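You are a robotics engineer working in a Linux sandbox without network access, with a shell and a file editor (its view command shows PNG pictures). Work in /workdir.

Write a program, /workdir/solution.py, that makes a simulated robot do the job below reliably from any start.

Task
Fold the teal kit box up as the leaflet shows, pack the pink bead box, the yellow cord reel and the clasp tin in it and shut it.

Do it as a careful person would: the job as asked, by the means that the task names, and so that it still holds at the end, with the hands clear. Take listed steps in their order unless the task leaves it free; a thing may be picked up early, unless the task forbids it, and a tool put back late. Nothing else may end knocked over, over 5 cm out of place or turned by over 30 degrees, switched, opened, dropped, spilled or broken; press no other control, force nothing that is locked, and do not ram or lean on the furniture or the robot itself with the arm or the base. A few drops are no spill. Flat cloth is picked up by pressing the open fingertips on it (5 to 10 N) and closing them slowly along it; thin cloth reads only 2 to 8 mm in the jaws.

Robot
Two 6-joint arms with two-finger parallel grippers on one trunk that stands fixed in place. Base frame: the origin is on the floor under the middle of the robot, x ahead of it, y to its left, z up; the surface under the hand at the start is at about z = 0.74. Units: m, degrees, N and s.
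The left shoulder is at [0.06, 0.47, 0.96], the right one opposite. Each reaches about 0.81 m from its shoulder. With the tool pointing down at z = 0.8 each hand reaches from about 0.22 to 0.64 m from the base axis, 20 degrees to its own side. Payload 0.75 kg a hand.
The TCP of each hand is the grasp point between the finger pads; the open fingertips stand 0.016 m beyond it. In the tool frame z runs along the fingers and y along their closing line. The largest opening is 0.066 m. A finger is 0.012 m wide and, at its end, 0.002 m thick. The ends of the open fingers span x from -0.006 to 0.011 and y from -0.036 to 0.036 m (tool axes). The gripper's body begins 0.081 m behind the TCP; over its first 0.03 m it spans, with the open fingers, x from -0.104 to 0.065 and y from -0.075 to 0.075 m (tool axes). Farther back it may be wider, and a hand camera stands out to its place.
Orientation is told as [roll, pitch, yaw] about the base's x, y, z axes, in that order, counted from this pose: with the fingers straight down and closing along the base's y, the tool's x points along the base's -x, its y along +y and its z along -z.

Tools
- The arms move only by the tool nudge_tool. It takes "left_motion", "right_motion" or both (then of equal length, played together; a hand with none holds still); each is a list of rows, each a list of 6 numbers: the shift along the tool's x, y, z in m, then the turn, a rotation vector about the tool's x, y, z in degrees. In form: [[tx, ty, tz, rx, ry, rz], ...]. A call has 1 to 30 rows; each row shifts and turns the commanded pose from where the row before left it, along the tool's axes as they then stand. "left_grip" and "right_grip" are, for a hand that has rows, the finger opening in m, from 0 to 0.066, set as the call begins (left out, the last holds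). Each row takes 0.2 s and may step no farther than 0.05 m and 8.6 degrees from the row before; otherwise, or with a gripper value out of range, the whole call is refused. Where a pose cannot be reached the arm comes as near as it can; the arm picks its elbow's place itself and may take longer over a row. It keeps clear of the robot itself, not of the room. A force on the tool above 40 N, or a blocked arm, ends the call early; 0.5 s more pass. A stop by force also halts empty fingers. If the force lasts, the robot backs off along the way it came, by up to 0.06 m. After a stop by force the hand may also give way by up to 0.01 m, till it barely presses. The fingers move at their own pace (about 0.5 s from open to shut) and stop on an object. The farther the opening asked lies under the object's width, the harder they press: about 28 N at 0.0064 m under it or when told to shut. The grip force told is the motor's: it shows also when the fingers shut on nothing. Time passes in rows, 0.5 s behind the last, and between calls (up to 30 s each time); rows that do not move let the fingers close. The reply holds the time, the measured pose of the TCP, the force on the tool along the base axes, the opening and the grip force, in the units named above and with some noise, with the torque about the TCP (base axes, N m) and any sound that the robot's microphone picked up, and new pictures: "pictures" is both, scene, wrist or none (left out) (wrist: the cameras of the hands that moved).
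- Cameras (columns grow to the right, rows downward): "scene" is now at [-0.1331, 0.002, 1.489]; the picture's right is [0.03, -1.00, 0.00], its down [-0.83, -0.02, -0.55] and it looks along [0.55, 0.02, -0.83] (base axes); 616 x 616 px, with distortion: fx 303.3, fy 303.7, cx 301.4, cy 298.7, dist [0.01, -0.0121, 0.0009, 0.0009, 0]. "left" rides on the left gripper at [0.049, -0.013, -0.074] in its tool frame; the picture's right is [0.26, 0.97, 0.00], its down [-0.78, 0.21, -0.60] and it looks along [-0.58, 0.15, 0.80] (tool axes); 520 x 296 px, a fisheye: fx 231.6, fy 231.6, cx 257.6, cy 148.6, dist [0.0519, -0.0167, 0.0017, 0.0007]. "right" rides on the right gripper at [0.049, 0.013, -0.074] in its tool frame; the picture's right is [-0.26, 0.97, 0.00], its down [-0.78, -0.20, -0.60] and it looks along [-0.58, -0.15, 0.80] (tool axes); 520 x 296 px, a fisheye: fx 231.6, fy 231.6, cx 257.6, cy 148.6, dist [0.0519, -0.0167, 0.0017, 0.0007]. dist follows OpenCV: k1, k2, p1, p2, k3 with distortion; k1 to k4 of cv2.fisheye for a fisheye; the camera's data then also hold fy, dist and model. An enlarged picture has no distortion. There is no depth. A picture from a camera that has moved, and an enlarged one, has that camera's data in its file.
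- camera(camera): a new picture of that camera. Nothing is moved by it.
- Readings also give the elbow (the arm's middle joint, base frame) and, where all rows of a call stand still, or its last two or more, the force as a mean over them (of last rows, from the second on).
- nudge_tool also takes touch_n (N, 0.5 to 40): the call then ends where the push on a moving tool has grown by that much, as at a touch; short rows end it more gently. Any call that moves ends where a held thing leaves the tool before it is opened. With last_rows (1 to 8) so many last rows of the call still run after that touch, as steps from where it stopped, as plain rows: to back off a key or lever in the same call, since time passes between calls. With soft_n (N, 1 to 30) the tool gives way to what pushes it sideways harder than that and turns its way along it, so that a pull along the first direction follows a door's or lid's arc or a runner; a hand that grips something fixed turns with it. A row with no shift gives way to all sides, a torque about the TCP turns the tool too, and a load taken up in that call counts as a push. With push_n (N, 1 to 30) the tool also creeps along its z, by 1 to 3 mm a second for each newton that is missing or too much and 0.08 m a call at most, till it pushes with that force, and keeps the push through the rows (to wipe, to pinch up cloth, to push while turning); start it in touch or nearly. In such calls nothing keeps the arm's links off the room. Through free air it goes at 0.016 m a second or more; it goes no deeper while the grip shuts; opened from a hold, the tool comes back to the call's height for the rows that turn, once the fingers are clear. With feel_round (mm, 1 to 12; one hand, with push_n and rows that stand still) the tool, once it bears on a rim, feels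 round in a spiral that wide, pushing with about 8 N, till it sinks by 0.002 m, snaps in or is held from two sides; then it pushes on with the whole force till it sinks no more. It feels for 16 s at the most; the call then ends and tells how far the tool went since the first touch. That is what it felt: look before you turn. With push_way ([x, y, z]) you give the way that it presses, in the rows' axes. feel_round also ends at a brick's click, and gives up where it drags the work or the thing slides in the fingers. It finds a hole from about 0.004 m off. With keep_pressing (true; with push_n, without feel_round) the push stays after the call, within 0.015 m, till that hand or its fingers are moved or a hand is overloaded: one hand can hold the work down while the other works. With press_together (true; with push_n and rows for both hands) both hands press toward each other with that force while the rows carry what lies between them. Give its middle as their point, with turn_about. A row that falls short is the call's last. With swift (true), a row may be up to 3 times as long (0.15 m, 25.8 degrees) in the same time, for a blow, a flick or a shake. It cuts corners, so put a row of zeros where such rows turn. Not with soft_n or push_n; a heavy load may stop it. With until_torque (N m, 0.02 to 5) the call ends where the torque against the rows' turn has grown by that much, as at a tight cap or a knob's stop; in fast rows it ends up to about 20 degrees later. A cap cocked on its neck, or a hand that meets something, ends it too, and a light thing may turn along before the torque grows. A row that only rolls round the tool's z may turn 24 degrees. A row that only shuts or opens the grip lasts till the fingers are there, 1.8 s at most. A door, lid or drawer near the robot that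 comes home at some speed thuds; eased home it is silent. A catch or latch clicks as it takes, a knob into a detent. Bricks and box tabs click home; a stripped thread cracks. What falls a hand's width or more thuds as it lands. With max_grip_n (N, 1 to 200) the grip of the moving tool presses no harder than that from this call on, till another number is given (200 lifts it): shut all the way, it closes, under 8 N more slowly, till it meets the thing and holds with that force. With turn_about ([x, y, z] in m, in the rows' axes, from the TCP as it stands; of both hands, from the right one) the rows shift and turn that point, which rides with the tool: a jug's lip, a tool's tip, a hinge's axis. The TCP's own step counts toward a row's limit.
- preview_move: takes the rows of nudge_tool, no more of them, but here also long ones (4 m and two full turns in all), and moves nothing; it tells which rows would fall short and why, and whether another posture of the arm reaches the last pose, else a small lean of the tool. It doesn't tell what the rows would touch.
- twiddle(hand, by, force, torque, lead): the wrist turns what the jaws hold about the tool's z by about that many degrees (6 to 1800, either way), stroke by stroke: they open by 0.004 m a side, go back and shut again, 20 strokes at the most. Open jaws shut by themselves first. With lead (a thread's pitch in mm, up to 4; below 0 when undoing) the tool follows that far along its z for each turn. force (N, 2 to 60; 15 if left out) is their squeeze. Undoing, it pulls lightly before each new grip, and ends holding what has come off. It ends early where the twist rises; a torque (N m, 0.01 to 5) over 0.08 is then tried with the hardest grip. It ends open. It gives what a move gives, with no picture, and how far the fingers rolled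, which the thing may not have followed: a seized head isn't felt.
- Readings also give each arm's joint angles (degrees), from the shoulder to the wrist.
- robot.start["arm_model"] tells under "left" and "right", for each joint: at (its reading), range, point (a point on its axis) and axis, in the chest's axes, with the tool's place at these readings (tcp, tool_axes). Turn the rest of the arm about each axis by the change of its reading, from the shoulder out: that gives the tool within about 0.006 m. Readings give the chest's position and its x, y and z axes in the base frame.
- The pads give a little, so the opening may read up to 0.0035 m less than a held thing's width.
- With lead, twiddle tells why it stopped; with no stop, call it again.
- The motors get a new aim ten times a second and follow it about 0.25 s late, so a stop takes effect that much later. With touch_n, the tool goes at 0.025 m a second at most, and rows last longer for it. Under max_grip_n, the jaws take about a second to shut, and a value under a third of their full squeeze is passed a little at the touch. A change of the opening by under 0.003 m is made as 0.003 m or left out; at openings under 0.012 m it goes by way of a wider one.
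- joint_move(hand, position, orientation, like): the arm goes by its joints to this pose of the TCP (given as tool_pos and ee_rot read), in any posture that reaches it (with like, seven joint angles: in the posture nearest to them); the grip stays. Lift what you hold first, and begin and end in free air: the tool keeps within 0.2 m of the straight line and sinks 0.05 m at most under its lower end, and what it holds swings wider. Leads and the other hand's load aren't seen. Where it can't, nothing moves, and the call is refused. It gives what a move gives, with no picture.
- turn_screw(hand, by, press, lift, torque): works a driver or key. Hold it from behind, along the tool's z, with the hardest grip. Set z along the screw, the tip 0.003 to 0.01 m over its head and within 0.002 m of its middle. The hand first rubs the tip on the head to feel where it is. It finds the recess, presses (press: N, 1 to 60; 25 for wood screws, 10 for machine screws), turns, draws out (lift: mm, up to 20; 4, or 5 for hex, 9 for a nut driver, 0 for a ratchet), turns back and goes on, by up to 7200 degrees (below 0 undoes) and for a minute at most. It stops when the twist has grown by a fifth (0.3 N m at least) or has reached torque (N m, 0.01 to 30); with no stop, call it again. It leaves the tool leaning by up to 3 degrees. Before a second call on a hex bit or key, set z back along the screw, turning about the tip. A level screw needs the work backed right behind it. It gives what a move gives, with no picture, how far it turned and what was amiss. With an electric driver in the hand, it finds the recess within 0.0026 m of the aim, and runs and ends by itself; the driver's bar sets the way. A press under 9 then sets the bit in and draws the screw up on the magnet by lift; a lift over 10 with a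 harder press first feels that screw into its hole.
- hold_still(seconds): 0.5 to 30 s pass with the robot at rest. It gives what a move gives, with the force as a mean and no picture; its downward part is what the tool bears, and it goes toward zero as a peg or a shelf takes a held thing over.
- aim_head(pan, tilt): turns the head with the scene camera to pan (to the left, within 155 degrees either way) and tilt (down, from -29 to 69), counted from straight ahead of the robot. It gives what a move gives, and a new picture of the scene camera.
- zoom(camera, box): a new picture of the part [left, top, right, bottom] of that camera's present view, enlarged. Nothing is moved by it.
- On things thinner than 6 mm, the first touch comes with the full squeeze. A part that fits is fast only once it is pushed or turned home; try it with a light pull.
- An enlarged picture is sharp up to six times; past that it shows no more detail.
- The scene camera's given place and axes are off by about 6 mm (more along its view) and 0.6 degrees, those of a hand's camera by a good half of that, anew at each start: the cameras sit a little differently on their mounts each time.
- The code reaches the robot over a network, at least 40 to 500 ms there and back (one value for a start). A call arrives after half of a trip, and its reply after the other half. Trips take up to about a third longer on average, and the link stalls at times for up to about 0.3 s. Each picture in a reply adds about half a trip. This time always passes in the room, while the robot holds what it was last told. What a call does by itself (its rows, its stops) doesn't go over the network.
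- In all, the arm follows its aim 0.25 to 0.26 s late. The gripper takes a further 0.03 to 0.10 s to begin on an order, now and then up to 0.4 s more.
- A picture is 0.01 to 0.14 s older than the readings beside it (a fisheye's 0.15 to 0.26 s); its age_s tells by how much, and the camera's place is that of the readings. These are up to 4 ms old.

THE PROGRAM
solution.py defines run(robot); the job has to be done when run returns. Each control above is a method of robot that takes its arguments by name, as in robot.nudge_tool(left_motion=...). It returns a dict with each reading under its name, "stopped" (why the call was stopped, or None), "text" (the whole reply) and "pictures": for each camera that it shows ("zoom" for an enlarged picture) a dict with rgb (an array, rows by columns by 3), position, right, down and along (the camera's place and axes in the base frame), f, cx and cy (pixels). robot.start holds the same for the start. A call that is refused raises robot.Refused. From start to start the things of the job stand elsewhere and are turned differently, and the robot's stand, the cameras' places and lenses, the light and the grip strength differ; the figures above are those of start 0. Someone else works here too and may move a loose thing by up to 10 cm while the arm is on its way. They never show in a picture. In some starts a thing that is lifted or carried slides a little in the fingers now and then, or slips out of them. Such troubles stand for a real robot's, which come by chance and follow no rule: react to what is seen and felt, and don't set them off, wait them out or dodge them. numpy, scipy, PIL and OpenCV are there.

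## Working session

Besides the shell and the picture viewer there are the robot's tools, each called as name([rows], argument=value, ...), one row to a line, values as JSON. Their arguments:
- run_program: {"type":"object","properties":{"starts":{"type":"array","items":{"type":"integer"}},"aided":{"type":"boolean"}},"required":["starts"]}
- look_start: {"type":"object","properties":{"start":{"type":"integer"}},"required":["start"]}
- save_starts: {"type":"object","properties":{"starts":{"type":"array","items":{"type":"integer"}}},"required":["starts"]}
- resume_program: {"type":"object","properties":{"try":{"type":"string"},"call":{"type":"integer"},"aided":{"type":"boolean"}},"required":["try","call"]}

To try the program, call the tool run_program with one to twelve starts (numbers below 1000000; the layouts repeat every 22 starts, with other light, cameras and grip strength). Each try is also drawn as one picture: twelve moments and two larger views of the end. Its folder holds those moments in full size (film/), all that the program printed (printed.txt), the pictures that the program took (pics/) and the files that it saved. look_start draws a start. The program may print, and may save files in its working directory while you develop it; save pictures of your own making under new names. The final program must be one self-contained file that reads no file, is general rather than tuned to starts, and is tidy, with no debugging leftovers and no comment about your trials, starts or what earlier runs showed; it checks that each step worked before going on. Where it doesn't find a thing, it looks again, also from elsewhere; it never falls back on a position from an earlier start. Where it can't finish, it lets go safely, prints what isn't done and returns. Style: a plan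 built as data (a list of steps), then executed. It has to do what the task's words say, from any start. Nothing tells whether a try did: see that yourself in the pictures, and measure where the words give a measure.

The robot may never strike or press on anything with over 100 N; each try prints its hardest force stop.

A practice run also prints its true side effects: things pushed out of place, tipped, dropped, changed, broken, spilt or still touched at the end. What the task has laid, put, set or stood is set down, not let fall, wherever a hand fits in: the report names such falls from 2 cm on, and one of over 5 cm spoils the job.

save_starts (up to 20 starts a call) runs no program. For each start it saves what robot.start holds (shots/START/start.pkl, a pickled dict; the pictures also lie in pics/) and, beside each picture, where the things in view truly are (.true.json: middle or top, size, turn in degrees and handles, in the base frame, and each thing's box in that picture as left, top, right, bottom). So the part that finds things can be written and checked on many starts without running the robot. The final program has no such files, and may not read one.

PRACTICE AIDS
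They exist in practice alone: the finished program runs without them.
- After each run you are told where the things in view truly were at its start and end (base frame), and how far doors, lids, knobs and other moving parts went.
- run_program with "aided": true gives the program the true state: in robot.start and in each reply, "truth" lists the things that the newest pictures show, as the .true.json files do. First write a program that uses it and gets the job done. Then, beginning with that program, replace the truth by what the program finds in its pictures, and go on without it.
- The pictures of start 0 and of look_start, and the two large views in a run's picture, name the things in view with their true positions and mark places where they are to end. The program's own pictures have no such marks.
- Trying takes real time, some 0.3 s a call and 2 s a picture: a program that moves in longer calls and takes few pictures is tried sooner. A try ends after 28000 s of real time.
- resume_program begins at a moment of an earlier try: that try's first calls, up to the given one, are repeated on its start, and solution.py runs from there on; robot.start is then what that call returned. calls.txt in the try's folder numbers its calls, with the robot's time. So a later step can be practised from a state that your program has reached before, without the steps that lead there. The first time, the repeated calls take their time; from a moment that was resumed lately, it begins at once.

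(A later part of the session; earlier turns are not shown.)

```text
truly, at the start (base frame, m): teal kit box middle [0.41, 0.066, 0.741], turned -175.0 degrees; pink bead box middle [0.426, 0.381, 0.75], turned 130.0 degrees; teal kit box inside top [0.41, 0.065, 0.743], turned -175.0 degrees; yellow cord reel middle [0.558, 0.289, 0.75], turned 93.0 degrees; clasp tin middle [0.536, -0.46, 0.749], turned -173.0 degrees; teal kit box inner wall middle [0.394, 0.238, 0.741], turned to -0.0 degrees (shut 90.0, open 0.0); teal kit box wall top middle [0.397, 0.209, 0.741], turned to -0.0 degrees (shut 90.0, open 0.0); teal kit box front wall middle [0.399, 0.179, 0.741], turned to -0.0 degrees (shut 90.0, open 0.0); teal kit box right front ear middle [0.287, 0.168, 0.741], turned to -0.0 degrees (shut 90.0, open 0.0); teal kit box right back ear middle [0.308, -0.056, 0.741], turned to 0.0 degrees (shut 90.0, open 0.0); teal kit box left front ear middle [0.512, 0.189, 0.741], turned to -0.0 degrees (shut 90.0, open 0.0); teal kit box right side middle [0.297, 0.056, 0.741], turned to -0.0 degrees (shut 90.0, open 0.0); teal kit box right lid wing middle [0.328, -0.167, 0.741], turned to 0.0 degrees (shut 90.0, open 0.0); teal kit box back wall middle [0.42, -0.046, 0.741], turned to -0.0 degrees (shut 90.0, open 0.0); teal kit box left side middle [0.523, 0.077, 0.741], turned to -0.0 degrees (shut 90.0, open 0.0); teal kit box lid middle [0.43, -0.154, 0.741], turned to 0.0 degrees (shut 90.0, open 0.0)
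truly, at the end (base frame, m): teal kit box middle [0.389, 0.069, 0.741], turned -179.0 degrees; yellow cord reel middle [0.431, 0.081, 0.753], turned 103.0 degrees; resin bangle middle [0.53, -0.78, 0.889], turned 0.0 degrees; teal kit box wall top middle [0.388, 0.153, 0.794], turned to 91.4 degrees (shut 90.0, open 0.0); teal kit box right front ear middle [0.33, 0.152, 0.768], turned to 89.6 degrees (shut 90.0, open 0.0); teal kit box front wall middle [0.387, 0.156, 0.768], turned to 89.5 degrees (shut 90.0, open 0.0); teal kit box inner wall middle [0.388, 0.149, 0.768], turned to 87.8 degrees (shut 90.0, open 0.0); teal kit box lid flap middle [0.388, 0.144, 0.766], turned to 85.2 degrees (shut 90.0, open 0.0)
truly, parts that move: teal kit box inner wall turns from 90 (shut) to 0 (open) degrees: -0 at the start, -0 to 110.8 on the way, 87.8 at the end; teal kit box wall top turns from 90 (shut) to 0 (open) degrees: -0 at the start, -0.1 to 98.2 on the way, 91.4 at the end; teal kit box front wall turns from 90 (shut) to 0 (open) degrees: -0 at the start, -0.3 to 90.9 on the way, 89.5 at the end; teal kit box right front ear turns from 90 (shut) to 0 (open) degrees: -0 at the start, -11.3 to 165.8 on the way, 89.6 at the end; teal kit box right back ear turns from 90 (shut) to 0 (open) degrees: 0 at the start, -11.5 to 166.1 on the way, 89.5 at the end; teal kit box left front ear turns from 90 (shut) to 0 (open) degrees: -0 at the start, -30.5 to 163.6 on the way, 89.6 at the end; teal kit box right side turns from 90 (shut) to 0 (open) degrees: -0 at the start, -0 to 141.8 on the way, 89.7 at the end; teal kit box right lid wing turns from 90 (shut) to 0 (open) degrees: 0 at the start, 0 to 157.7 on the way, 88.3 at the end

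start 11: the program ran to its end; ended at 1480 s after 960 calls; force stops 1, the hardest at 43 N; side effects: none; picture: runs/083_start11/film.png
truly, at the start (base frame, m): teal kit box middle [0.42, 0.0, 0.741], turned -169.0 degrees; pink bead box middle [0.443, 0.27, 0.75], turned -97.0 degrees; teal kit box inside top [0.42, -0.001, 0.743], turned -169.0 degrees; yellow cord reel middle [0.578, 0.316, 0.75], turned 95.0 degrees; clasp tin middle [0.495, -0.449, 0.749], turned -79.0 degrees; teal kit box right side middle [0.308, -0.021, 0.741], turned to -0.0 degrees (shut 90.0, open 0.0); teal kit box right back ear middle [0.33, -0.131, 0.741], turned to 0.0 degrees (shut 90.0, open 0.0); teal kit box right front ear middle [0.287, 0.09, 0.741], turned to -0.0 degrees (shut 90.0, open 0.0); teal kit box back wall middle [0.441, -0.111, 0.741], turned to -0.0 degrees (shut 90.0, open 0.0); teal kit box right lid wing middle [0.361, -0.24, 0.741], turned to 0.0 degrees (shut 90.0, open 0.0); teal kit box wall top middle [0.393, 0.141, 0.741], turned to -0.0 degrees (shut 90.0, open 0.0); teal kit box inner wall middle [0.387, 0.17, 0.741], turned to -0.0 degrees (shut 90.0, open 0.0); teal kit box front wall middle [0.398, 0.112, 0.741], turned to -0.0 degrees (shut 90.0, open 0.0); teal kit box lid middle [0.461, -0.217, 0.741], turned to 0.0 degrees (shut 90.0, open 0.0); teal kit box left side middle [0.531, 0.022, 0.741], turned to -0.0 degrees (shut 90.0, open 0.0); teal kit box left back ear middle [0.552, -0.089, 0.741], turned to 0.0 degrees (shut 90.0, open 0.0)
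truly, at the end (base frame, m): teal kit box middle [0.396, 0.06, 0.741], turned -179.0 degrees; teal kit box inside top [0.396, 0.059, 0.743], turned -179.0 degrees; yellow cord reel middle [0.443, 0.072, 0.753], turned 105.0 degrees; teal kit box wall top middle [0.394, 0.144, 0.794], turned to 91.5 degrees (shut 90.0, open 0.0); teal kit box right front ear middle [0.337, 0.143, 0.768], turned to 89.6 degrees (shut 90.0, open 0.0); teal kit box front wall middle [0.394, 0.147, 0.768], turned to 89.5 degrees (shut 90.0, open 0.0); teal kit box inner wall middle [0.395, 0.14, 0.768], turned to 87.7 degrees (shut 90.0, open 0.0); teal kit box lid flap middle [0.395, 0.135, 0.766], turned to 85.2 degrees (shut 90.0, open 0.0); resin bangle middle [0.53, -0.83, 0.889], turned 0.0 degrees; wooden rod middle [0.475, 0.83, 0.825], turned -90.0 degrees
truly, parts that move: teal kit box right side turns from 90 (shut) to 0 (open) degrees: -0 at the start, -0 to 139.5 on the way, 89.7 at the end; teal kit box right back ear turns from 90 (shut) to 0 (open) degrees: 0 at the start, -7.4 to 167 on the way, 89.5 at the end; teal kit box right front ear turns from 90 (shut) to 0 (open) degrees: -0 at the start, -7.2 to 164.8 on the way, 89.6 at the end; teal kit box back wall turns from 90 (shut) to 0 (open) degrees: -0 at the start, -0.7 to 90.5 on the way, 87.7 at the end; teal kit box right lid wing turns from 90 (shut) to 0 (open) degrees: 0 at the start, 0 to 161.5 on the way, 90.1 at the end; teal kit box wall top turns from 90 (shut) to 0 (open) degrees: -0 at the start, -5 to 97.9 on the way, 91.5 at the end; teal kit box inner wall turns from 90 (shut) to 0 (open) degrees: -0 at the start, -0 to 109.2 on the way, 87.7 at the end; teal kit box front wall turns from 90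 (shut) to 0 (open) degrees: -0 at the start, -2.5 to 91.2 on the way, 89.5 at the end

start 13: the program ran to its end; ended at 1446 s after 1029 calls; force stops 5, the hardest at 47 N; side effects: none; picture: runs/083_start13/film.png
truly, at the start (base frame, m): teal kit box middle [0.414, 0.115, 0.741], turned 174.0 degrees; pink bead box middle [0.323, 0.427, 0.75], turned -92.0 degrees; teal kit box inside top [0.414, 0.114, 0.743], turned 174.0 degrees; yellow cord reel middle [0.602, 0.328, 0.75], turned -23.0 degrees; clasp tin middle [0.599, -0.318, 0.749], turned -133.0 degrees; teal kit box right front ear middle [0.314, 0.239, 0.741], turned to -0.0 degrees (shut 90.0, open 0.0); teal kit box wall top middle [0.429, 0.258, 0.741], turned to -0.0 degrees (shut 90.0, open 0.0); teal kit box inner wall middle [0.433, 0.287, 0.741], turned to -0.0 degrees (shut 90.0, open 0.0); teal kit box front wall middle [0.426, 0.228, 0.741], turned to -0.0 degrees (shut 90.0, open 0.0); teal kit box right side middle [0.301, 0.128, 0.741], turned to -0.0 degrees (shut 90.0, open 0.0); teal kit box right lid wing middle [0.288, -0.097, 0.741], turned to 0.0 degrees (shut 90.0, open 0.0); teal kit box left front ear middle [0.538, 0.215, 0.741], turned to -0.0 degrees (shut 90.0, open 0.0); teal kit box right back ear middle [0.289, 0.016, 0.741], turned to 0.0 degrees (shut 90.0, open 0.0); teal kit box lid middle [0.39, -0.105, 0.741], turned to 0.0 degrees (shut 90.0, open 0.0); teal kit box back wall middle [0.402, 0.003, 0.741], turned to -0.0 degrees (shut 90.0, open 0.0); teal kit box left side middle [0.526, 0.103, 0.741], turned to -0.0 degrees (shut 90.0, open 0.0)
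truly, at the end (base frame, m): teal kit box middle [0.352, 0.597, 0.741], turned -179.0 degrees; yellow cord reel middle [0.394, 0.54, 0.753], turned -8.0 degrees; teal kit box back wall middle [0.353, 0.509, 0.768], turned to 87.7 degrees (shut 90.0, open 0.0); teal kit box right back ear middle [0.296, 0.513, 0.768], turned to 89.5 degrees (shut 90.0, open 0.0); teal kit box lid middle [0.352, 0.59, 0.793], turned to 93.6 degrees (shut 90.0, open 0.0); teal kit box right lid wing middle [0.269, 0.592, 0.772], turned to 88.7 degrees (shut 90.0, open 0.0); teal kit box right side middle [0.265, 0.596, 0.768], turned to 89.8 degrees (shut 90.0, open 0.0); teal kit box left lid wing middle [0.434, 0.594, 0.772], turned to 88.1 degrees (shut 90.0, open 0.0); teal kit box left side middle [0.438, 0.598, 0.768], turned to 89.7 degrees (shut 90.0, open 0.0); teal kit box wall top middle [0.35, 0.681, 0.795], turned to 78.1 degrees (shut 90.0, open 0.0); teal kit box lid flap middle [0.351, 0.672, 0.769], turned to 86.2 degrees (shut 90.0, open 0.0); teal kit box inner wall middle [0.351, 0.677, 0.77], turned to 100.9 degrees (shut 90.0, open 0.0); resin bangle middle [0.53, -0.68, 0.889], turned 0.0 degrees; teal kit box right front ear middle [0.293, 0.68, 0.768], turned to 89.6 degrees (shut 90.0, open 0.0); teal kit box front wall middle [0.35, 0.684, 0.768], turned to 89.6 degrees (shut 90.0, open 0.0); resin bangle middle [0.53, -0.82, 0.889], turned 0.0 degrees
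truly, parts that move: teal kit box right front ear turns from 90 (shut) to 0 (open) degrees: -0 at the start, -15.9 to 165.9 on the way, 89.6 at the end; teal kit box wall top turns from 90 (shut) to 0 (open) degrees: -0 at the start, -2.6 to 98.2 on the way, 78.1 at the end; teal kit box inner wall turns from 90 (shut) to 0 (open) degrees: -0 at the start, -0 to 105.1 on the way, 100.9 at the end; teal kit box front wall turns from 90 (shut) to 0 (open) degrees: -0 at the start, -0.4 to 90.7 on the way, 89.6 at the end; teal kit box right side turns from 90 (shut) to 0 (open) degrees: -0 at the start, -0 to 144 on the way, 89.8 at the end; teal kit box right lid wing turns from 90 (shut) to 0 (open) degrees: 0 at the start, 0 to 159 on the way, 88.7 at the end; teal kit box left front ear turns from 90 (shut) to 0 (open) degrees: -0 at the start, -42 to 164.1 on the way, 89.6 at the end; teal kit box right back ear turns from 90 (shut) to 0 (open) degrees: 0 at the start, -16 to 167.3 on the way, 89.5 at the end

start 14: the program ran to its end; ended at 1583 s after 1063 calls; force stops 0; side effects: none; picture: runs/083_start14/film.png
truly, at the start (base frame, m): teal kit box middle [0.46, 0.003, 0.741], turned -176.0 degrees; pink bead box middle [0.471, 0.276, 0.75], turned 37.0 degrees; teal kit box inside top [0.46, 0.001, 0.743], turned -176.0 degrees; yellow cord reel middle [0.478, 0.402, 0.75], turned -57.0 degrees; clasp tin middle [0.425, -0.452, 0.749], turned -38.0 degrees; teal kit box right back ear middle [0.354, -0.117, 0.741], turned to 0.0 degrees (shut 90.0, open 0.0); teal kit box inner wall middle [0.449, 0.175, 0.741], turned to -0.0 degrees (shut 90.0, open 0.0); teal kit box right side middle [0.347, -0.005, 0.741], turned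 to -0.0 degrees (shut 90.0, open 0.0); teal kit box wall top middle [0.451, 0.145, 0.741], turned to -0.0 degrees (shut 90.0, open 0.0); teal kit box back wall middle [0.467, -0.111, 0.741], turned to -0.0 degrees (shut 90.0, open 0.0); teal kit box front wall middle [0.453, 0.116, 0.741], turned to -0.0 degrees (shut 90.0, open 0.0); teal kit box right lid wing middle [0.372, -0.228, 0.741], turned to 0.0 degrees (shut 90.0, open 0.0); teal kit box left front ear middle [0.566, 0.122, 0.741], turned to -0.0 degrees (shut 90.0, open 0.0); teal kit box right front ear middle [0.34, 0.108, 0.741], turned to -0.0 degrees (shut 90.0, open 0.0); teal kit box lid middle [0.474, -0.218, 0.741], turned to 0.0 degrees (shut 90.0, open 0.0); teal kit box left back ear middle [0.58, -0.103, 0.741], turned to 0.0 degrees (shut 90.0, open 0.0)
truly, at the end (base frame, m): teal kit box middle [0.421, 0.208, 0.741], turned -178.0 degrees; pink bead box middle [0.391, 0.212, 0.753], turned -5.0 degrees; teal kit box inside top [0.421, 0.206, 0.743], turned -178.0 degrees; yellow cord reel middle [0.465, 0.202, 0.753], turned -46.0 degrees; clasp tin middle [0.387, 0.152, 0.752], turned 48.0 degrees; teal kit box wall top middle [0.418, 0.291, 0.794], turned to 93.7 degrees (shut 90.0, open 0.0); teal kit box front wall middle [0.418, 0.294, 0.768], turned to 89.5 degrees (shut 90.0, open 0.0); teal kit box inner wall middle [0.418, 0.287, 0.768], turned to 85.5 degrees (shut 90.0, open 0.0); teal kit box lid flap middle [0.423, 0.16, 0.952], turned to 27.9 degrees (shut 90.0, open 0.0); teal kit box right side middle [0.334, 0.204, 0.768], turned to 89.7 degrees (shut 90.0, open 0.0); teal kit box right lid wing middle [0.341, 0.134, 0.857], turned to 88.7 degrees (shut 90.0, open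 0.0); teal kit box left side middle [0.508, 0.211, 0.768], turned to 89.8 degrees (shut 90.0, open 0.0); teal kit box lid middle [0.424, 0.116, 0.861], turned to 56.7 degrees (shut 90.0, open 0.0); resin bangle middle [0.58, -0.78, 0.889], turned 0.0 degrees; teal kit box right back ear middle [0.367, 0.121, 0.768], turned to 87.2 degrees (shut 90.0, open 0.0); teal kit box back wall middle [0.425, 0.105, 0.763], turned to 52.9 degrees (shut 90.0, open 0.0)
truly, parts that move: teal kit box right back ear turns from 90 (shut) to 0 (open) degrees: 0 at the start, -17 to 165.5 on the way, 87.2 at the end; teal kit box inner wall turns from 90 (shut) to 0 (open) degrees: -0 at the start, -0 to 101.7 on the way, 85.5 at the end; teal kit box right side turns from 90 (shut) to 0 (open) degrees: -0 at the start, -0 to 144.4 on the way, 89.7 at the end; teal kit box wall top turns from 90 (shut) to 0 (open) degrees: -0 at the start, -0.3 to 98.1 on the way, 93.7 at the end; teal kit box back wall turns from 90 (shut) to 0 (open) degrees: -0 at the start, -0.6 to 90.5 on the way, 52.9 at the end; teal kit box front wall turns from 90 (shut) to 0 (open) degrees: -0 at the start, -0.3 to 90.7 on the way, 89.5 at the end; teal kit box right lid wing turns from 90 (shut) to 0 (open) degrees: 0 at the start, 0 to 160.2 on the way, 88.7 at the end; teal kit box left front ear turns from 90 (shut) to 0 (open) degrees: -0 at the start, -26.8 to 165.2 on the way, 89.6 at the end

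start 15: the program ran to its end; ended at 1553 s after 930 calls; force stops 4, the hardest at 48 N; side effects: none; picture: runs/083_start15/film.png
truly, at the start (base frame, m): teal kit box middle [0.404, 0.073, 0.741], turned 163.0 degrees; pink bead box middle [0.309, 0.324, 0.75], turned 124.0 degrees; teal kit box inside top [0.403, 0.071, 0.743], turned 163.0 degrees; yellow cord reel middle [0.504, 0.325, 0.75], turned -174.0 degrees; clasp tin middle [0.445, -0.31, 0.749], turned -90.0 degrees; teal kit box right front ear middle [0.329, 0.214, 0.741], turned to -0.0 degrees (shut 90.0, open 0.0); teal kit box right back ear middle [0.262, -0.001, 0.741], turned to 0.0 degrees (shut 90.0, open 0.0); teal kit box right lid wing middle [0.239, -0.111, 0.741], turned to 0.0 degrees (shut 90.0, open 0.0); teal kit box inner wall middle [0.455, 0.238, 0.741], turned to -0.0 degrees (shut 90.0, open 0.0); teal kit box wall top middle [0.446, 0.21, 0.741], turned to -0.0 degrees (shut 90.0, open 0.0); teal kit box back wall middle [0.37, -0.035, 0.741], turned to -0.0 degrees (shut 90.0, open 0.0); teal kit box lid middle [0.338, -0.138, 0.741], turned to 0.0 degrees (shut 90.0, open 0.0); teal kit box front wall middle [0.437, 0.181, 0.741], turned to -0.0 degrees (shut 90.0, open 0.0); teal kit box right side middle [0.296, 0.106, 0.741], turned to -0.0 degrees (shut 90.0, open 0.0); teal kit box lid flap middle [0.308, -0.237, 0.741], turned to 0.0 degrees (shut 90.0, open 0.0); teal kit box left lid wing middle [0.435, -0.172, 0.741], turned to 0.0 degrees (shut 90.0, open 0.0)
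truly, at the end (base frame, m): teal kit box middle [0.4, 0.061, 0.741], turned 179.0 degrees; teal kit box inside top [0.4, 0.059, 0.743], turned 179.0 degrees; yellow cord reel middle [0.444, 0.07, 0.753], turned -166.0 degrees; resin bangle middle [0.48, -0.78, 0.889], turned 0.0 degrees; teal kit box wall top middle [0.402, 0.144, 0.795], turned to 88.0 degrees (shut 90.0, open 0.0); teal kit box right front ear middle [0.345, 0.145, 0.768], turned to 89.6 degrees (shut 90.0, open 0.0); teal kit box front wall middle [0.402, 0.147, 0.768], turned to 89.5 degrees (shut 90.0, open 0.0); teal kit box inner wall middle [0.402, 0.14, 0.769], turned to 91.2 degrees (shut 90.0, open 0.0); teal kit box lid flap middle [0.402, 0.136, 0.766], turned to 85.3 degrees (shut 90.0, open 0.0)
truly, parts that move: teal kit box right front ear turns from 90 (shut) to 0 (open) degrees: -0 at the start, -15.4 to 165.2 on the way, 89.6 at the end; teal kit box right back ear turns from 90 (shut) to 0 (open) degrees: 0 at the start, -15.5 to 164.8 on the way, 89.6 at the end; teal kit box right lid wing turns from 90 (shut) to 0 (open) degrees: 0 at the start, 0 to 163 on the way, 89.3 at the end; teal kit box inner wall turns from 90 (shut) to 0 (open) degrees: -0 at the start, -0 to 110.6 on the way, 91.2 at the end; teal kit box wall top turns from 90 (shut) to 0 (open) degrees: -0 at the start, -0 to 97.7 on the way, 88 at the end; teal kit box back wall turns from 90 (shut) to 0 (open) degrees: -0 at the start, -0.6 to 90.5 on the way, 87.7 at the end; teal kit box lid turns from 90 (shut) to 0 (open) degrees: 0 at the start, -1.4 to 94.6 on the way, 94.5 at the end; teal kit box front wall turns from 90 (shut) to 0 (open) degrees: -0 at the start, -0.3 to 90.8 on the way, 89.5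 at the end

start 16: the program ran to its end; ended at 1467 s after 1094 calls; force stops 4, the hardest at 46 N; side effects: none; picture: runs/083_start16/film.png
truly, at the start (base frame, m): teal kit box middle [0.452, 0.176, 0.741], turned 165.0 degrees; pink bead box middle [0.551, 0.524, 0.75], turned -66.0 degrees; teal kit box inside top [0.452, 0.174, 0.743], turned 165.0 degrees; yellow cord reel middle [0.632, 0.421, 0.75], turned -39.0 degrees; clasp tin middle [0.382, -0.336, 0.749], turned 10.0 degrees; teal kit box right lid wing middle [0.295, -0.015, 0.741], turned to 0.0 degrees (shut 90.0, open 0.0); teal kit box lid middle [0.395, -0.038, 0.741], turned to 0.0 degrees (shut 90.0, open 0.0); teal kit box right back ear middle [0.314, 0.096, 0.741], turned to 0.0 degrees (shut 90.0, open 0.0); teal kit box lid flap middle [0.368, -0.138, 0.741], turned to 0.0 degrees (shut 90.0, open 0.0); teal kit box back wall middle [0.423, 0.066, 0.741], turned to -0.0 degrees (shut 90.0, open 0.0); teal kit box left lid wing middle [0.493, -0.068, 0.741], turned to 0.0 degrees (shut 90.0, open 0.0); teal kit box right side middle [0.343, 0.205, 0.741], turned to -0.0 degrees (shut 90.0, open 0.0); teal kit box right front ear middle [0.372, 0.313, 0.741], turned to -0.0 degrees (shut 90.0, open 0.0); teal kit box inner wall middle [0.496, 0.342, 0.741], turned to -0.0 degrees (shut 90.0, open 0.0); teal kit box left back ear middle [0.532, 0.038, 0.741], turned to 0.0 degrees (shut 90.0, open 0.0); teal kit box wall top middle [0.489, 0.314, 0.741], turned to -0.0 degrees (shut 90.0, open 0.0)
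truly, at the end (base frame, m): teal kit box middle [0.403, 0.064, 0.741], turned 180.0 degrees; teal kit box inside top [0.403, 0.062, 0.743], turned 180.0 degrees; yellow cord reel middle [0.447, 0.074, 0.753], turned -49.0 degrees; resin bangle middle [0.58, -0.68, 0.889], turned 0.0 degrees; teal kit box wall top middle [0.403, 0.147, 0.794], turned to 93.9 degrees (shut 90.0, open 0.0); teal kit box right front ear middle [0.346, 0.147, 0.768], turned to 89.6 degrees (shut 90.0, open 0.0); teal kit box front wall middle [0.403, 0.151, 0.768], turned to 89.5 degrees (shut 90.0, open 0.0); teal kit box inner wall middle [0.403, 0.144, 0.768], turned to 85.3 degrees (shut 90.0, open 0.0); teal kit box lid flap middle [0.403, 0.139, 0.766], turned to 85.2 degrees (shut 90.0, open 0.0); resin bangle middle [0.58, -0.82, 0.889], turned 0.0 degrees
truly, parts that move: teal kit box right lid wing turns from 90 (shut) to 0 (open) degrees: 0 at the start, 0 to 158.1 on the way, 88.1 at the end; teal kit box lid turns from 90 (shut) to 0 (open) degrees: 0 at the start, -1.7 to 94.6 on the way, 94.6 at the end; teal kit box right back ear turns from 90 (shut) to 0 (open) degrees: 0 at the start, -6.6 to 166.9 on the way, 89.5 at the end; teal kit box lid flap turns from 90 (shut) to 0 (open) degrees: 0 at the start, 0 to 132.8 on the way, 85.2 at the end; teal kit box back wall turns from 90 (shut) to 0 (open) degrees: -0 at the start, -1.1 to 90.5 on the way, 87.7 at the end; teal kit box left lid wing turns from 90 (shut) to 0 (open) degrees: 0 at the start, 0 to 160.7 on the way, 90 at the end; teal kit box right side turns from 90 (shut) to 0 (open) degrees: -0 at the start, -0 to 140.1 on the way, 89.7 at the end; teal kit box right front ear turns from 90 (shut) to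 0 (open) degrees: -0 at the start, -6.5 to 164.3 on the way, 89.6 at the end

start 18: the program ran to its end; ended at 1619 s after 921 calls; force stops 2, the hardest at 47 N; side effects: none; picture: runs/083_start18/film.png
truly, at the start (base frame, m): teal kit box middle [0.399, 0.09, 0.741], turned -163.0 degrees; pink bead box middle [0.335, 0.373, 0.75], turned 21.0 degrees; teal kit box inside top [0.4, 0.088, 0.743], turned -163.0 degrees; yellow cord reel middle [0.504, 0.323, 0.75], turned 177.0 degrees; clasp tin middle [0.455, -0.309, 0.749], turned -66.0 degrees; teal kit box right back ear middle [0.323, -0.05, 0.741], turned to 0.0 degrees (shut 90.0, open 0.0); teal kit box inner wall middle [0.35, 0.255, 0.741], turned to -0.0 degrees (shut 90.0, open 0.0); teal kit box wall top middle [0.359, 0.227, 0.741], turned to -0.0 degrees (shut 90.0, open 0.0); teal kit box right lid wing middle [0.365, -0.155, 0.741], turned to 0.0 degrees (shut 90.0, open 0.0); teal kit box front wall middle [0.367, 0.198, 0.741], turned to -0.0 degrees (shut 90.0, open 0.0); teal kit box back wall middle [0.432, -0.019, 0.741], turned to -0.0 degrees (shut 90.0, open 0.0); teal kit box lid middle [0.463, -0.122, 0.741], turned to 0.0 degrees (shut 90.0, open 0.0); teal kit box left front ear middle [0.476, 0.23, 0.741], turned to -0.0 degrees (shut 90.0, open 0.0); teal kit box right side middle [0.291, 0.057, 0.741], turned to 0.0 degrees (shut 90.0, open 0.0); teal kit box right front ear middle [0.259, 0.165, 0.741], turned to -0.0 degrees (shut 90.0, open 0.0); teal kit box lid flap middle [0.492, -0.221, 0.741], turned to 0.0 degrees (shut 90.0, open 0.0)
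truly, at the end (base frame, m): teal kit box middle [0.396, 0.058, 0.741], turned 178.0 degrees; teal kit box inside top [0.396, 0.057, 0.743], turned 178.0 degrees; yellow cord reel middle [0.44, 0.067, 0.753], turned -175.0 degrees; resin bangle middle [0.53, -0.78, 0.889], turned 0.0 degrees; teal kit box wall top middle [0.398, 0.142, 0.794], turned to 90.5 degrees (shut 90.0, open 0.0); teal kit box right front ear middle [0.341, 0.144, 0.768], turned to 89.6 degrees (shut 90.0, open 0.0); teal kit box front wall middle [0.399, 0.145, 0.768], turned to 89.5 degrees (shut 90.0, open 0.0); teal kit box inner wall middle [0.398, 0.138, 0.768], turned to 88.7 degrees (shut 90.0, open 0.0); teal kit box lid flap middle [0.398, 0.134, 0.766], turned to 85.2 degrees (shut 90.0, open 0.0)
truly, parts that move: teal kit box right back ear turns from 90 (shut) to 0 (open) degrees: 0 at the start, -16.1 to 165.8 on the way, 89.5 at the end; teal kit box inner wall turns from 90 (shut) to 0 (open) degrees: -0 at the start, -0 to 110.7 on the way, 88.7 at the end; teal kit box wall top turns from 90 (shut) to 0 (open) degrees: -0 at the start, -2.4 to 98 on the way, 90.5 at the end; teal kit box right lid wing turns from 90 (shut) to 0 (open) degrees: 0 at the start, 0 to 160.9 on the way, 90.4 at the end; teal kit box front wall turns from 90 (shut) to 0 (open) degrees: -0 at the start, -0.3 to 90.9 on the way, 89.5 at the end; teal kit box back wall turns from 90 (shut) to 0 (open) degrees: -0 at the start, -0.5 to 90.5 on the way, 87.8 at the end; teal kit box lid turns from 90 (shut) to 0 (open) degrees: 0 at the start, -1.4 to 94.6 on the way, 94.6 at the end; teal kit box left front ear turns from 90 (shut) to 0 (open) degrees: -0 at the start, -29.8 to 163.8 on the way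, 89.6 at the end

start 20: the program ran to its end; ended at 449 s after 312 calls; force stops 5, the hardest at 47 N; side effects: none; picture: runs/083_start20/film.png
truly, at the start (base frame, m): teal kit box middle [0.459, 0.112, 0.741], turned 179.0 degrees; pink bead box middle [0.312, 0.377, 0.75], turned 144.0 degrees; teal kit box inside top [0.459, 0.11, 0.743], turned 179.0 degrees; yellow cord reel middle [0.618, 0.348, 0.75], turned 151.0 degrees; clasp tin middle [0.494, -0.376, 0.749], turned 155.0 degrees; teal kit box right back ear middle [0.343, 0.002, 0.741], turned to 0.0 degrees (shut 90.0, open 0.0); teal kit box right lid wing middle [0.35, -0.11, 0.741], turned to 0.0 degrees (shut 90.0, open 0.0); teal kit box back wall middle [0.456, -0.001, 0.741], turned to -0.0 degrees (shut 90.0, open 0.0); teal kit box lid middle [0.453, -0.109, 0.741], turned to 0.0 degrees (shut 90.0, open 0.0); teal kit box right front ear middle [0.349, 0.227, 0.741], turned to -0.0 degrees (shut 90.0, open 0.0); teal kit box right side middle [0.346, 0.115, 0.741], turned to -0.0 degrees (shut 90.0, open 0.0); teal kit box wall top middle [0.462, 0.255, 0.741], turned to -0.0 degrees (shut 90.0, open 0.0); teal kit box inner wall middle [0.463, 0.284, 0.741], turned to -0.0 degrees (shut 90.0, open 0.0); teal kit box front wall middle [0.462, 0.225, 0.741], turned to -0.0 degrees (shut 90.0, open 0.0); teal kit box lid flap middle [0.45, -0.213, 0.741], turned to 0.0 degrees (shut 90.0, open 0.0); teal kit box left lid wing middle [0.555, -0.115, 0.741], turned to 0.0 degrees (shut 90.0, open 0.0)
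truly, at the end (base frame, m): teal kit box middle [0.396, 0.089, 0.741], turned -178.0 degrees; pink bead box middle [0.341, 0.472, 0.75], turned 144.0 degrees; teal kit box inside top [0.396, 0.088, 0.743], turned -178.0 degrees; yellow cord reel middle [0.618, 0.348, 0.75], turned 151.0 degrees; clasp tin middle [0.494, -0.376, 0.749], turned 155.0 degrees; teal kit box inner wall middle [0.389, 0.261, 0.747], turned to 13.0 degrees (shut 90.0, open 0.0); teal kit box wall top middle [0.39, 0.232, 0.742], turned to -1.1 degrees (shut 90.0, open 0.0); teal kit box lid flap middle [0.408, -0.235, 0.742], turned to 0.0 degrees (shut 90.0, open 0.0); teal kit box right front ear middle [0.281, 0.198, 0.752], turned to 0.1 degrees (shut 90.0, open 0.0); teal kit box front wall middle [0.392, 0.202, 0.742], turned to 0.2 degrees (shut 90.0, open 0.0); resin bangle middle [0.53, -0.78, 0.889], turned 0.0 degrees; teal kit box left front ear middle [0.488, 0.205, 0.766], turned to 0.0 degrees (shut 90.0, open 0.0); teal kit box right lid wing middle [0.301, -0.139, 0.742], turned to 0.2 degrees (shut 90.0, open 0.0); teal kit box lid middle [0.404, -0.132, 0.742], turned to -0.1 degrees (shut 90.0, open 0.0)
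truly, parts that move: teal kit box right back ear turns from 90 (shut) to 0 (open) degrees: 0 at the start, 0 to 0.7 on the way, 0.5 at the end; teal kit box right lid wing turns from 90 (shut) to 0 (open) degrees: 0 at the start, 0 to 0.2 on the way, 0.2 at the end; teal kit box back wall turns from 90 (shut) to 0 (open) degrees: -0 at the start, -0 to 0.5 on the way, 0.1 at the end; teal kit box lid turns from 90 (shut) to 0 (open) degrees: 0 at the start, -0.1 to 0.4 on the way, -0.1 at the end; teal kit box right front ear turns from 90 (shut) to 0 (open) degrees: -0 at the start, -0 to 0.1 on the way, 0.1 at the end; teal kit box right side turns from 90 (shut) to 0 (open) degrees: -0 at the start, -0 to 53.2 on the way, 23.2 at the end; teal kit box wall top turns from 90 (shut) to 0 (open) degrees: -0 at the start, -5 to 11.8 on the way, -1.1 at the end; teal kit box inner wall turns from 90 (shut) to 0 (open) degrees: -0 at the start, -0 to 45.2 on the way, 13 at the end

start 21: the program ran to its end; ended at 1536 s after 1083 calls; force stops 4, the hardest at 49 N; side effects: none; picture: runs/083_start21/film.png
truly, at the start (base frame, m): teal kit box middle [0.459, 0.131, 0.741], turned 169.0 degrees; pink bead box middle [0.506, 0.445, 0.75], turned 88.0 degrees; teal kit box inside top [0.459, 0.13, 0.743], turned 169.0 degrees; yellow cord reel middle [0.371, 0.412, 0.75], turned -104.0 degrees; clasp tin middle [0.588, -0.313, 0.749], turned 153.0 degrees; teal kit box right lid wing middle [0.316, -0.07, 0.741], turned to 0.0 degrees (shut 90.0, open 0.0); teal kit box right back ear middle [0.327, 0.042, 0.741], turned to 0.0 degrees (shut 90.0, open 0.0); teal kit box back wall middle [0.438, 0.02, 0.741], turned to -0.0 degrees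 (shut 90.0, open 0.0); teal kit box lid middle [0.418, -0.086, 0.741], turned to 0.0 degrees (shut 90.0, open 0.0); teal kit box right side middle [0.348, 0.152, 0.741], turned to 0.0 degrees (shut 90.0, open 0.0); teal kit box lid flap middle [0.398, -0.188, 0.741], turned to 0.0 degrees (shut 90.0, open 0.0); teal kit box left lid wing middle [0.518, -0.109, 0.741], turned to 0.0 degrees (shut 90.0, open 0.0); teal kit box left back ear middle [0.549, 0.0, 0.741], turned to 0.0 degrees (shut 90.0, open 0.0); teal kit box right front ear middle [0.369, 0.263, 0.741], turned to -0.0 degrees (shut 90.0, open 0.0); teal kit box inner wall middle [0.491, 0.301, 0.741], turned to -0.0 degrees (shut 90.0, open 0.0); teal kit box wall top middle [0.486, 0.272, 0.741], turned to -0.0 degrees (shut 90.0, open 0.0)
truly, at the end (base frame, m): teal kit box middle [0.408, 0.061, 0.741], turned 179.0 degrees; teal kit box inside top [0.408, 0.059, 0.743], turned 179.0 degrees; yellow cord reel middle [0.453, 0.071, 0.753], turned -115.0 degrees; teal kit box wall top middle [0.409, 0.144, 0.795], turned to 88.5 degrees (shut 90.0, open 0.0); teal kit box right front ear middle [0.352, 0.145, 0.768], turned to 89.6 degrees (shut 90.0, open 0.0); teal kit box front wall middle [0.41, 0.148, 0.768], turned to 89.5 degrees (shut 90.0, open 0.0); teal kit box inner wall middle [0.409, 0.14, 0.769], turned to 90.7 degrees (shut 90.0, open 0.0); teal kit box lid flap middle [0.409, 0.136, 0.766], turned to 85.2 degrees (shut 90.0, open 0.0)
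truly, parts that move: teal kit box right lid wing turns from 90 (shut) to 0 (open) degrees: 0 at the start, 0 to 160.2 on the way, 88.3 at the end; teal kit box right back ear turns from 90 (shut) to 0 (open) degrees: 0 at the start, -6.4 to 163.8 on the way, 89.5 at the end; teal kit box back wall turns from 90 (shut) to 0 (open) degrees: -0 at the start, -0.6 to 90.5 on the way, 87.7 at the end; teal kit box lid turns from 90 (shut) to 0 (open) degrees: 0 at the start, -1.5 to 94.6 on the way, 94.6 at the end; teal kit box right side turns from 90 (shut) to 0 (open) degrees: 0 at the start, 0 to 139.8 on the way, 89.7 at the end; teal kit box lid flap turns from 90 (shut) to 0 (open) degrees: 0 at the start, 0 to 133.6 on the way, 85.2 at the end; teal kit box left lid wing turns from 90 (shut) to 0 (open) degrees: 0 at the start, 0 to 161.5 on the way, 90.2 at the end; teal kit box left back ear turns from 90 (shut) to 0 (open) degrees: 0 at the start, -28.1 to 164 on the way, 89.5 at the end
```

```bash
cd /workdir && ls runs | tail -15 && dev/s 083 2>&1 | head -150
```

```text
080_start12
081_start2
082_start7
083_start10
083_start11
083_start13
083_start14
083_start15
083_start16
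083_start18
083_start20
083_start21
083_start3
083_start7
083_start8
083_start10 #987 t=1396 real=1161 z3.7/1.8 |0: e4,-6 [17 58 67 93]  |1: wl wl |2: F -0 4 14 |3: 0 8 24 36 66 |4: F 0 0 9 25 38 66 78 |5: 87 ffe-18(-12) fbe-18(-12) |6: 86 85 78 86 |7: F 87 86 78 86 |8: |9: 45 17 LEFT LEFT clk |10: 0 nbe85(80) 12 nbe85(80) 32 nbe85(80) 54 nbe85(80) 70 nbe85(80) 86 nbe85(80) 90 nbe85(80) |11: F nbe85(80) 0 <#633 row 3 (right hand): force at 49 N (th> !! stopped in row 3 (right hand): the force on the tool passed its limit!! F nbe85(80) 0 <#647 row 3 (right hand): force at 42 N (th> !! stopped in row 3 (right hand): the force on the tool passed its limit!! F nbe85(80) 0 <#661 row 3 (right hand): force at 47 N (th> !! stopped in row 3 (right hand): the force on the tool passed its limit!! F nbe85(80) 0 nbe85(80) 10 nbe85(80) 30 nbe85(80) 52 nbe85(80) 70 nbe85(80) 84 nbe85(80) 88 |12: F 1 nbe85(80) 10 nbe85(80) 29 nbe85(80) 54 nbe85(80) 72 nbe85(80) |13: 10 |14: wl |15: wl |16: wr |17: F F mf0.88 mf0.83 |end:
083_start11 #961 t=1480 real=1229 z2.5/2.4 |0: e-1,-1 [57 61 67 85]  |1: wl wl |2: F -0 3 4 7 20 |3: F 0 8 23 36 68 |4: 0 9 25 <#297 row 3 (left hand): force at 43 N (the> !! stopped in row 3 (left hand): the force on the tool passed its limit !! F 25 37 67 LEFT 78 |5: 86 ffe-18(-10) fbe-18(-10) |6: 86 85 78 86 |7: F 86 89 78 87 |8: |9: 45 wt8(1) iw13(20) LEFT LEFT clk |10: fw4(0) 12 33 56 70 88 |11: F 0 9 32 66 87 91 |12: 0 12 32 70 |13: 11 |14: wl wl |15: wl |16: wr |17: F F mf0.98 mf0.96 |end:
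083_start13 #1030 t=1446 real=1209 z2.4/1.9 |0: e4,-2 [45 59 66 90]  |1: wl |2: F -0 4 4 <#139 row 3 (left hand): force at 47 N (the> !! stopped in row 3 (left hand): the force on the tool passed its limit !! F F 4 7 19 |3: 0 8 24 35 67 |4: 0 8 25 <#278 row 3 (left hand): force at 44 N (the> !! stopped in row 3 (left hand): the force on the tool passed its limit !! F 25 37 67 80 |5: 86 ffe-18(-10) fbe-18(-10) 89 |6: LEFT 88 88 80 85 |7: F 86 87 80 86 |8: |9: 44 wt8(1) iw14(21) LEFT clk |10: 0 11 31 56 71 86 89 |11: 1 <#668 row 3 (right hand): force at 42 N (th> !! stopped in row 3 (right hand): the force on the tool passed its limit!! F 1 0 <#693 row 3 (right hand): force at 42 N (th> !! stopped in row 3 (right hand): the force on the tool passed its limit!! F 1 12 32 54 70 <#771 row 1 (right hand): force at 40 N (th> !! stopped in row 1 (right hand): the force on the tool passed its limit!! F 87 89 |12: 1 10 30 67 |13: 10 |14: wl |15: wl |16: wr |17: F E2,-56,-3 E78,124,-18 F mf0.17 mf0.08 !! the lid does not stay down between the sides!! E40,107,0 F E39,107,0 F mf0.10 mf0.03 F mf0.96 mf0.99 |end:
083_start14 #902 t=1332 real=1208 z2.0/2.8 |0: [46 56 65 83 ]  |1: wl wl |2: 0 4 4 7 18 |3: 0 8 24 35 66 |4: 0 8 25 38 68 80 |5: 86 ffe-18(-10) fbe-18(-10) |6: 86 86 80 86 |7: 86 88 80 86 |8: |9: 45 wt8(1) iw14(20) LEFT LEFT clk |10: 0 12 32 57 74 89 |11: 0 12 32 67 86 90 |12: 1 9 30 66 |13: 10 |14: wl !! the pink bead box does not lie well in the box!! wl wl |15: wl |16: wr |17: !! the lid does not stay down between the sides!! !! the lid does not stay down between the sides!! !! the lid does not come over!! TF !! the box is not where it was!! GAVE UP
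083_start15 #931 t=1553 real=1204 z3.0/1.5 |0: e-3,-2 [36 55 59 84]  |1: wl wl wr |2: F F -0 4 14 |3: F 0 8 24 38 70 |4: 0 7 23 <#287 row 3 (left hand): force at 42 N (the> !! stopped in row 3 (left hand): the force on the tool passed its limit !! F 23 36 68 80 |5: F 87 ffe-18(-11) fbe-18(-11) |6: 85 90 81 87 |7: F 86 86 80 87 |8: |9: 46 16 LEFT clk |10: 0 nbe88(80) 4 nbe88(80) 25 nbe88(80) 48 nbe88(80) 70 nbe88(80) 88 nbe88(80) |11: nbe88(80) 0 <#639 row 3 (right hand): force at 48 N (th> !! stopped in row 3 (right hand): the force on the tool passed its limit!! F nbe88(80) 0 nbe88(80) 11 nbe88(80) 32 nbe88(80) 68 nbe88(80) 90 |12: 0 nbe88(80) <#719 row 3 (right hand): force at 44 N (th> !! stopped in row 3 (right hand): the force on the tool passed its limit!! F 0 nbe88(80) 12 nbe88(80) <#744 row 3 (right hand): force at 42 N (th> !! stopped in row 3 (right hand): the force on the tool passed its limit!! F 12 nbe88(80) 32 nbe88(80) 69 nbe88(80) |13: 11 |14: wl |15: wl |16: wr |17: F F mf0.96 mf0.92 |end:
083_start16 #1095 t=1467 real=1251 z1.0/1.5 |0: e1,-1 [16 48 60 84]  |1: wr |2: F F iw4(0) 3 3 6 19 |3: F 0 7 23 35 39 F F 39 67 |4: 0 <#319 row 3 (left hand): force at 42 N (the> !! stopped in row 3 (left hand): the force on the tool passed its limit !! F 0 8 24 36 67 76 |5: 85 ffe-18(-9) fbe-18(-9) 88 ffe-18(-14) fbe-18(-14) |6: LEFT 88 88 75 84 |7: F 86 85 76 86 |8: |9: 45 wt8(1) iw13(19) nfe83(88) clk LEFT LEFT |10: 1 fw15(11) 32 55 70 87 F 87 90 |11: 0 12 <#743 row 3 (right hand): force at 44 N (th> !! stopped in row 3 (right hand): the force on the tool passed its limit!! F 12 <#757 row 3 (right hand): force at 44 N (th> !! stopped in row 3 (right hand): the force on the tool passed its limit!! F 12 <#771 row 3 (right hand): force at 46 N (th> !! stopped in row 3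 (right hand): the force on the tool passed its limit!! F 12 32 64 82 88 |12: F 1 10 29 54 71 |13: 10 !! the lid does not stay off the table!! F |14: wl |15: wl |16: wr |17: F F mf1.00 mf0.97 |end:
083_start18 #922 t=1619 real=1307 z2.5/1.9 |0: e3,-2 [46 58 66 84]  |1: wl wl wr |2: F -0 4 5 <#170 row 3 (left hand): force at 47 N (the> !! stopped in row 3 (left hand): the force on the tool passed its limit !! F F 3 8 19 |3: 0 8 24 39 70 |4: 0 0 9 25 38 71 82 nbe0(-4) |5: 87 ffe-18(-12) fbe-18(-12) nbe0(-4) |6: 86 nbe0(-4) 86 nbe0(-4) 82 86 |7: F 86 86 82 87 |8: |9: 45 wt8(1) iw14(21) clk |10: 0 11 32 70 92 |11: 0 12 33 67 87 92 |12: 1 <#724 row 3 (right hand): force at 43 N (th> !! stopped in row 3 (right hand): the force on the tool passed its limit!! F 1 12 32 72 |13: 11 |14: wl |15: wl |16: wr |17: F F mf0.98 mf0.96 |end:
083_start20 #244 t=349 real=499 z1.4 |0: e-1,1 [39 60 66 81]  |1: wl |2: F -0 <#118 row 3 (left hand): force at 43 N (the> !! stopped in row 3 (left hand): the force on the tool passed its limit !! F -0 4 4 18 |3: F 0 8 25 37 68 |4: 0 <#255 row 1 (left hand): force at 47 N (the> !! stopped in row 1 (left hand): the force on the tool passed its limit !! F 8 <#269 row 3 (left hand): force at 42 N (the> !! stopped in row 3 (left hand): the force on the tool passed its limit !! F 8 23 <#295 row 3 (left hand): force at 44 N (the> !! stopped in row 3 (left hand): the force on the tool passed its limit !! F 23 <#309 row 3 (left hand): force at 44 N (the> !! stopped in row 3 (left hand): the force on the tool passed its limit !! GAVE UP
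083_start21 #1084 t=1536 real=1227 z2.3/2.4 |0: e1,1 [50 61 65 84]  |1: wl wr |2: F -0 4 8 19 |3: 0 7 24 35 38 F F 38 68 |4: 0 0 9 26 38 67 LEFT 79 |5: 86 ffe-18(-10) fbe-18(-10) |6: 85 85 79 85 |7: F 85 85 79 85 |8: |9: 44 wt8(3) iw16(21) LEFT LEFT clk |10: 0 fw15(11) 32 52 72 88 F 88 91 |11: 0 12 <#721 row 3 (right hand): force at 44 N (th> !! stopped in row 3 (right hand): the force on the tool passed its limit!! F 12 <#736 row 3 (right hand): force at 49 N (th> !! stopped in row 3 (right hand): the force on the tool passed its limit!! F 12 <#750 row 3 (right hand): force at 43 N (th> !! stopped in row 3 (right hand): the force on the tool passed its limit!! F 12 31 54 70 86 89 |12: 1 10 <#869 row 3 (right hand): force at 44 N (th> !! stopped in row 3 (right hand): the force on the tool passed its limit!! F 10 28 53 71 |13: 10 |14: wl |15: wl |16: wr |17: F F mf0.96 mf0.95 |end:
083_start3 #1021 t=1425 real=1252 z2.2/2.2 |0: e-3,-4 [25 57 61 76]  |1: wl wr |2: F F 0 3 5 17 |3: 0 8 24 36 67 |4: 0 <#257 row 3 (left hand): force at 44 N (the> !! stopped in row 3 (left hand): the force on the tool passed its limit !! F 0 9 24 36 64 76 |5: 86 ffe-18(-10) fbe-18(-10) |6: 86 85 76 86 |7: F 86 86 75 88 |8: |9: 45 wt8(2) iw15(20) LEFT clk |10: 0 nbe88(81) 11 nbe88(81) 32 nbe88(81) 55 nbe88(81) 71 nbe88(81) 87 nbe88(81) 90 nbe88(81) |11: nbe88(81) 1 <#648 row 1 (right hand): force at 43 N (th> !! stopped in row 1 (right hand): the force on the tool passed its limit!! F nbe88(81) 11 nbe88(81) 30 nbe88(81) 51 nbe88(81) 69 nbe88(81) 86 nbe88(81) 90 |12: 1 nbe88(81) <#755 row 3 (right hand): force at 42 N (th> !! stopped in row 3 (right hand): the force on the tool passed its limit!! F 1 nbe88(81) <#769 row 3 (right hand): force at 46 N (th> !! stopped in row 3 (right hand): the force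 on the tool passed its limit!! F 1 nbe88(81) 10 nbe88(81) 31 nbe88(81) 70 nbe88(81) |13: 9 !! the lid does not stay off the table!! F 12 |14: wl |15: wl |16: wr !! the clasp tin is not in the fingers!! F wr |17: F F mf0.81 mf0.95 |end:
083_start7 #898 t=1132 real=1068 z2.9/1.8 |0: e-0,5 [18 52 60 86]  |1: wl |2: F -0 4 4 7 19 |3: 0 8 24 35 67 |4: F 0 9 25 37 64 72 79 |5: 86 ffe-18(-10) fbe-18(-13) |6: 85 84 79 86 |7: F 85 87 79 85 |8: |9: 44 wt8(1) iw13(21) LEFT LEFT |10: 0 nbe86(74) 6 nbe86(74) 28 nbe86(74) 52 nbe86(74) 72 nbe86(74) 85 nbe86(74) 87 nbe86(74) |11: F nbe86(74) 0 <#679 row 3 (right hand): force at 46 N (th> !! stopped in row 3 (right hand): the force on the tool passed its limit!! F nbe86(74) 1 <#693 row 3 (right hand): force at 44 N (th> !! stopped in row 3 (right hand): the force on the tool passed its limit!! F nbe86(74) 1 <#707 row 3 (right hand): force at 44 N (th> !! stopped in row 3 (right hand): the force on the tool passed its limit!! F nbe86(74) 1 nbe86(74) 3 nbe86(74) 13 nbe86(74) 31 nbe86(74) 66 nbe86(74) 84 nbe86(74) 89 |12: 1 nbe86(74) 2 nbe86(74) <#841 row 3 (right hand): force at 42 N (th> !! stopped in row 3 (right hand): the force on the tool passed its limit!! F 2 nbe86(74) 11 nbe86(74) 30 nbe86(74) 69 nbe86(74) |13: bw5(0) nbe86(76) !! the lid does not stay off the table!! F bw8(3) nbe86(80) !! the back wall did not come up!! F !! the back wall did not come up!! F !! the back wall did not come up!! GAVE UP
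083_start8 #861 t=1503 real=1200 z2.5/2.5 |0: e0,1 [43 61 70 84]  |1: wl |2: F -0 4 14 |3: 0 9 25 39 70 |4: 0 <#208 row 3 (left hand): force at 42 N (the> !! stopped in row 3 (left hand): the force on the tool passed its limit !! F 0 <#222 row 3 (left hand): force at 42 N (the> !! stopped in row 3 (left hand): the force on the tool passed its limit !! F 0 9 <#248 row 3 (left hand): force at 43 N (the> !! stopped in row 3 (left hand): the force on the tool passed its limit !! F 9 25 38 68 79 |5: 87 ffe-18(-11) fbe-18(-12) |6: 88 87 79 88 |7: F 86 87 80 87 |8: |9: 46 17 LEFT clk |10: 0 nbe88(79) 12 nbe88(79) 33 nbe88(79) 67 nbe88(79) 90 nbe88(79) |11: nbe88(79) 1 nbe88(79) 12 <#601 row 3 (right hand): force at 43 N (th> !! stopped in row 3 (right hand): the force on the tool passed its limit!! F nbe88(79) 12 nbe88(79) 33 nbe88(79) 68 nbe88(79) 88 |12: 1 nbe88(79) 12 nbe88(79) 33 nbe88(79) 72 nbe88(79) |13: 11 |14: wl |15: wl |16: wr |17: F F mf0.98 mf0.97 |end:
```

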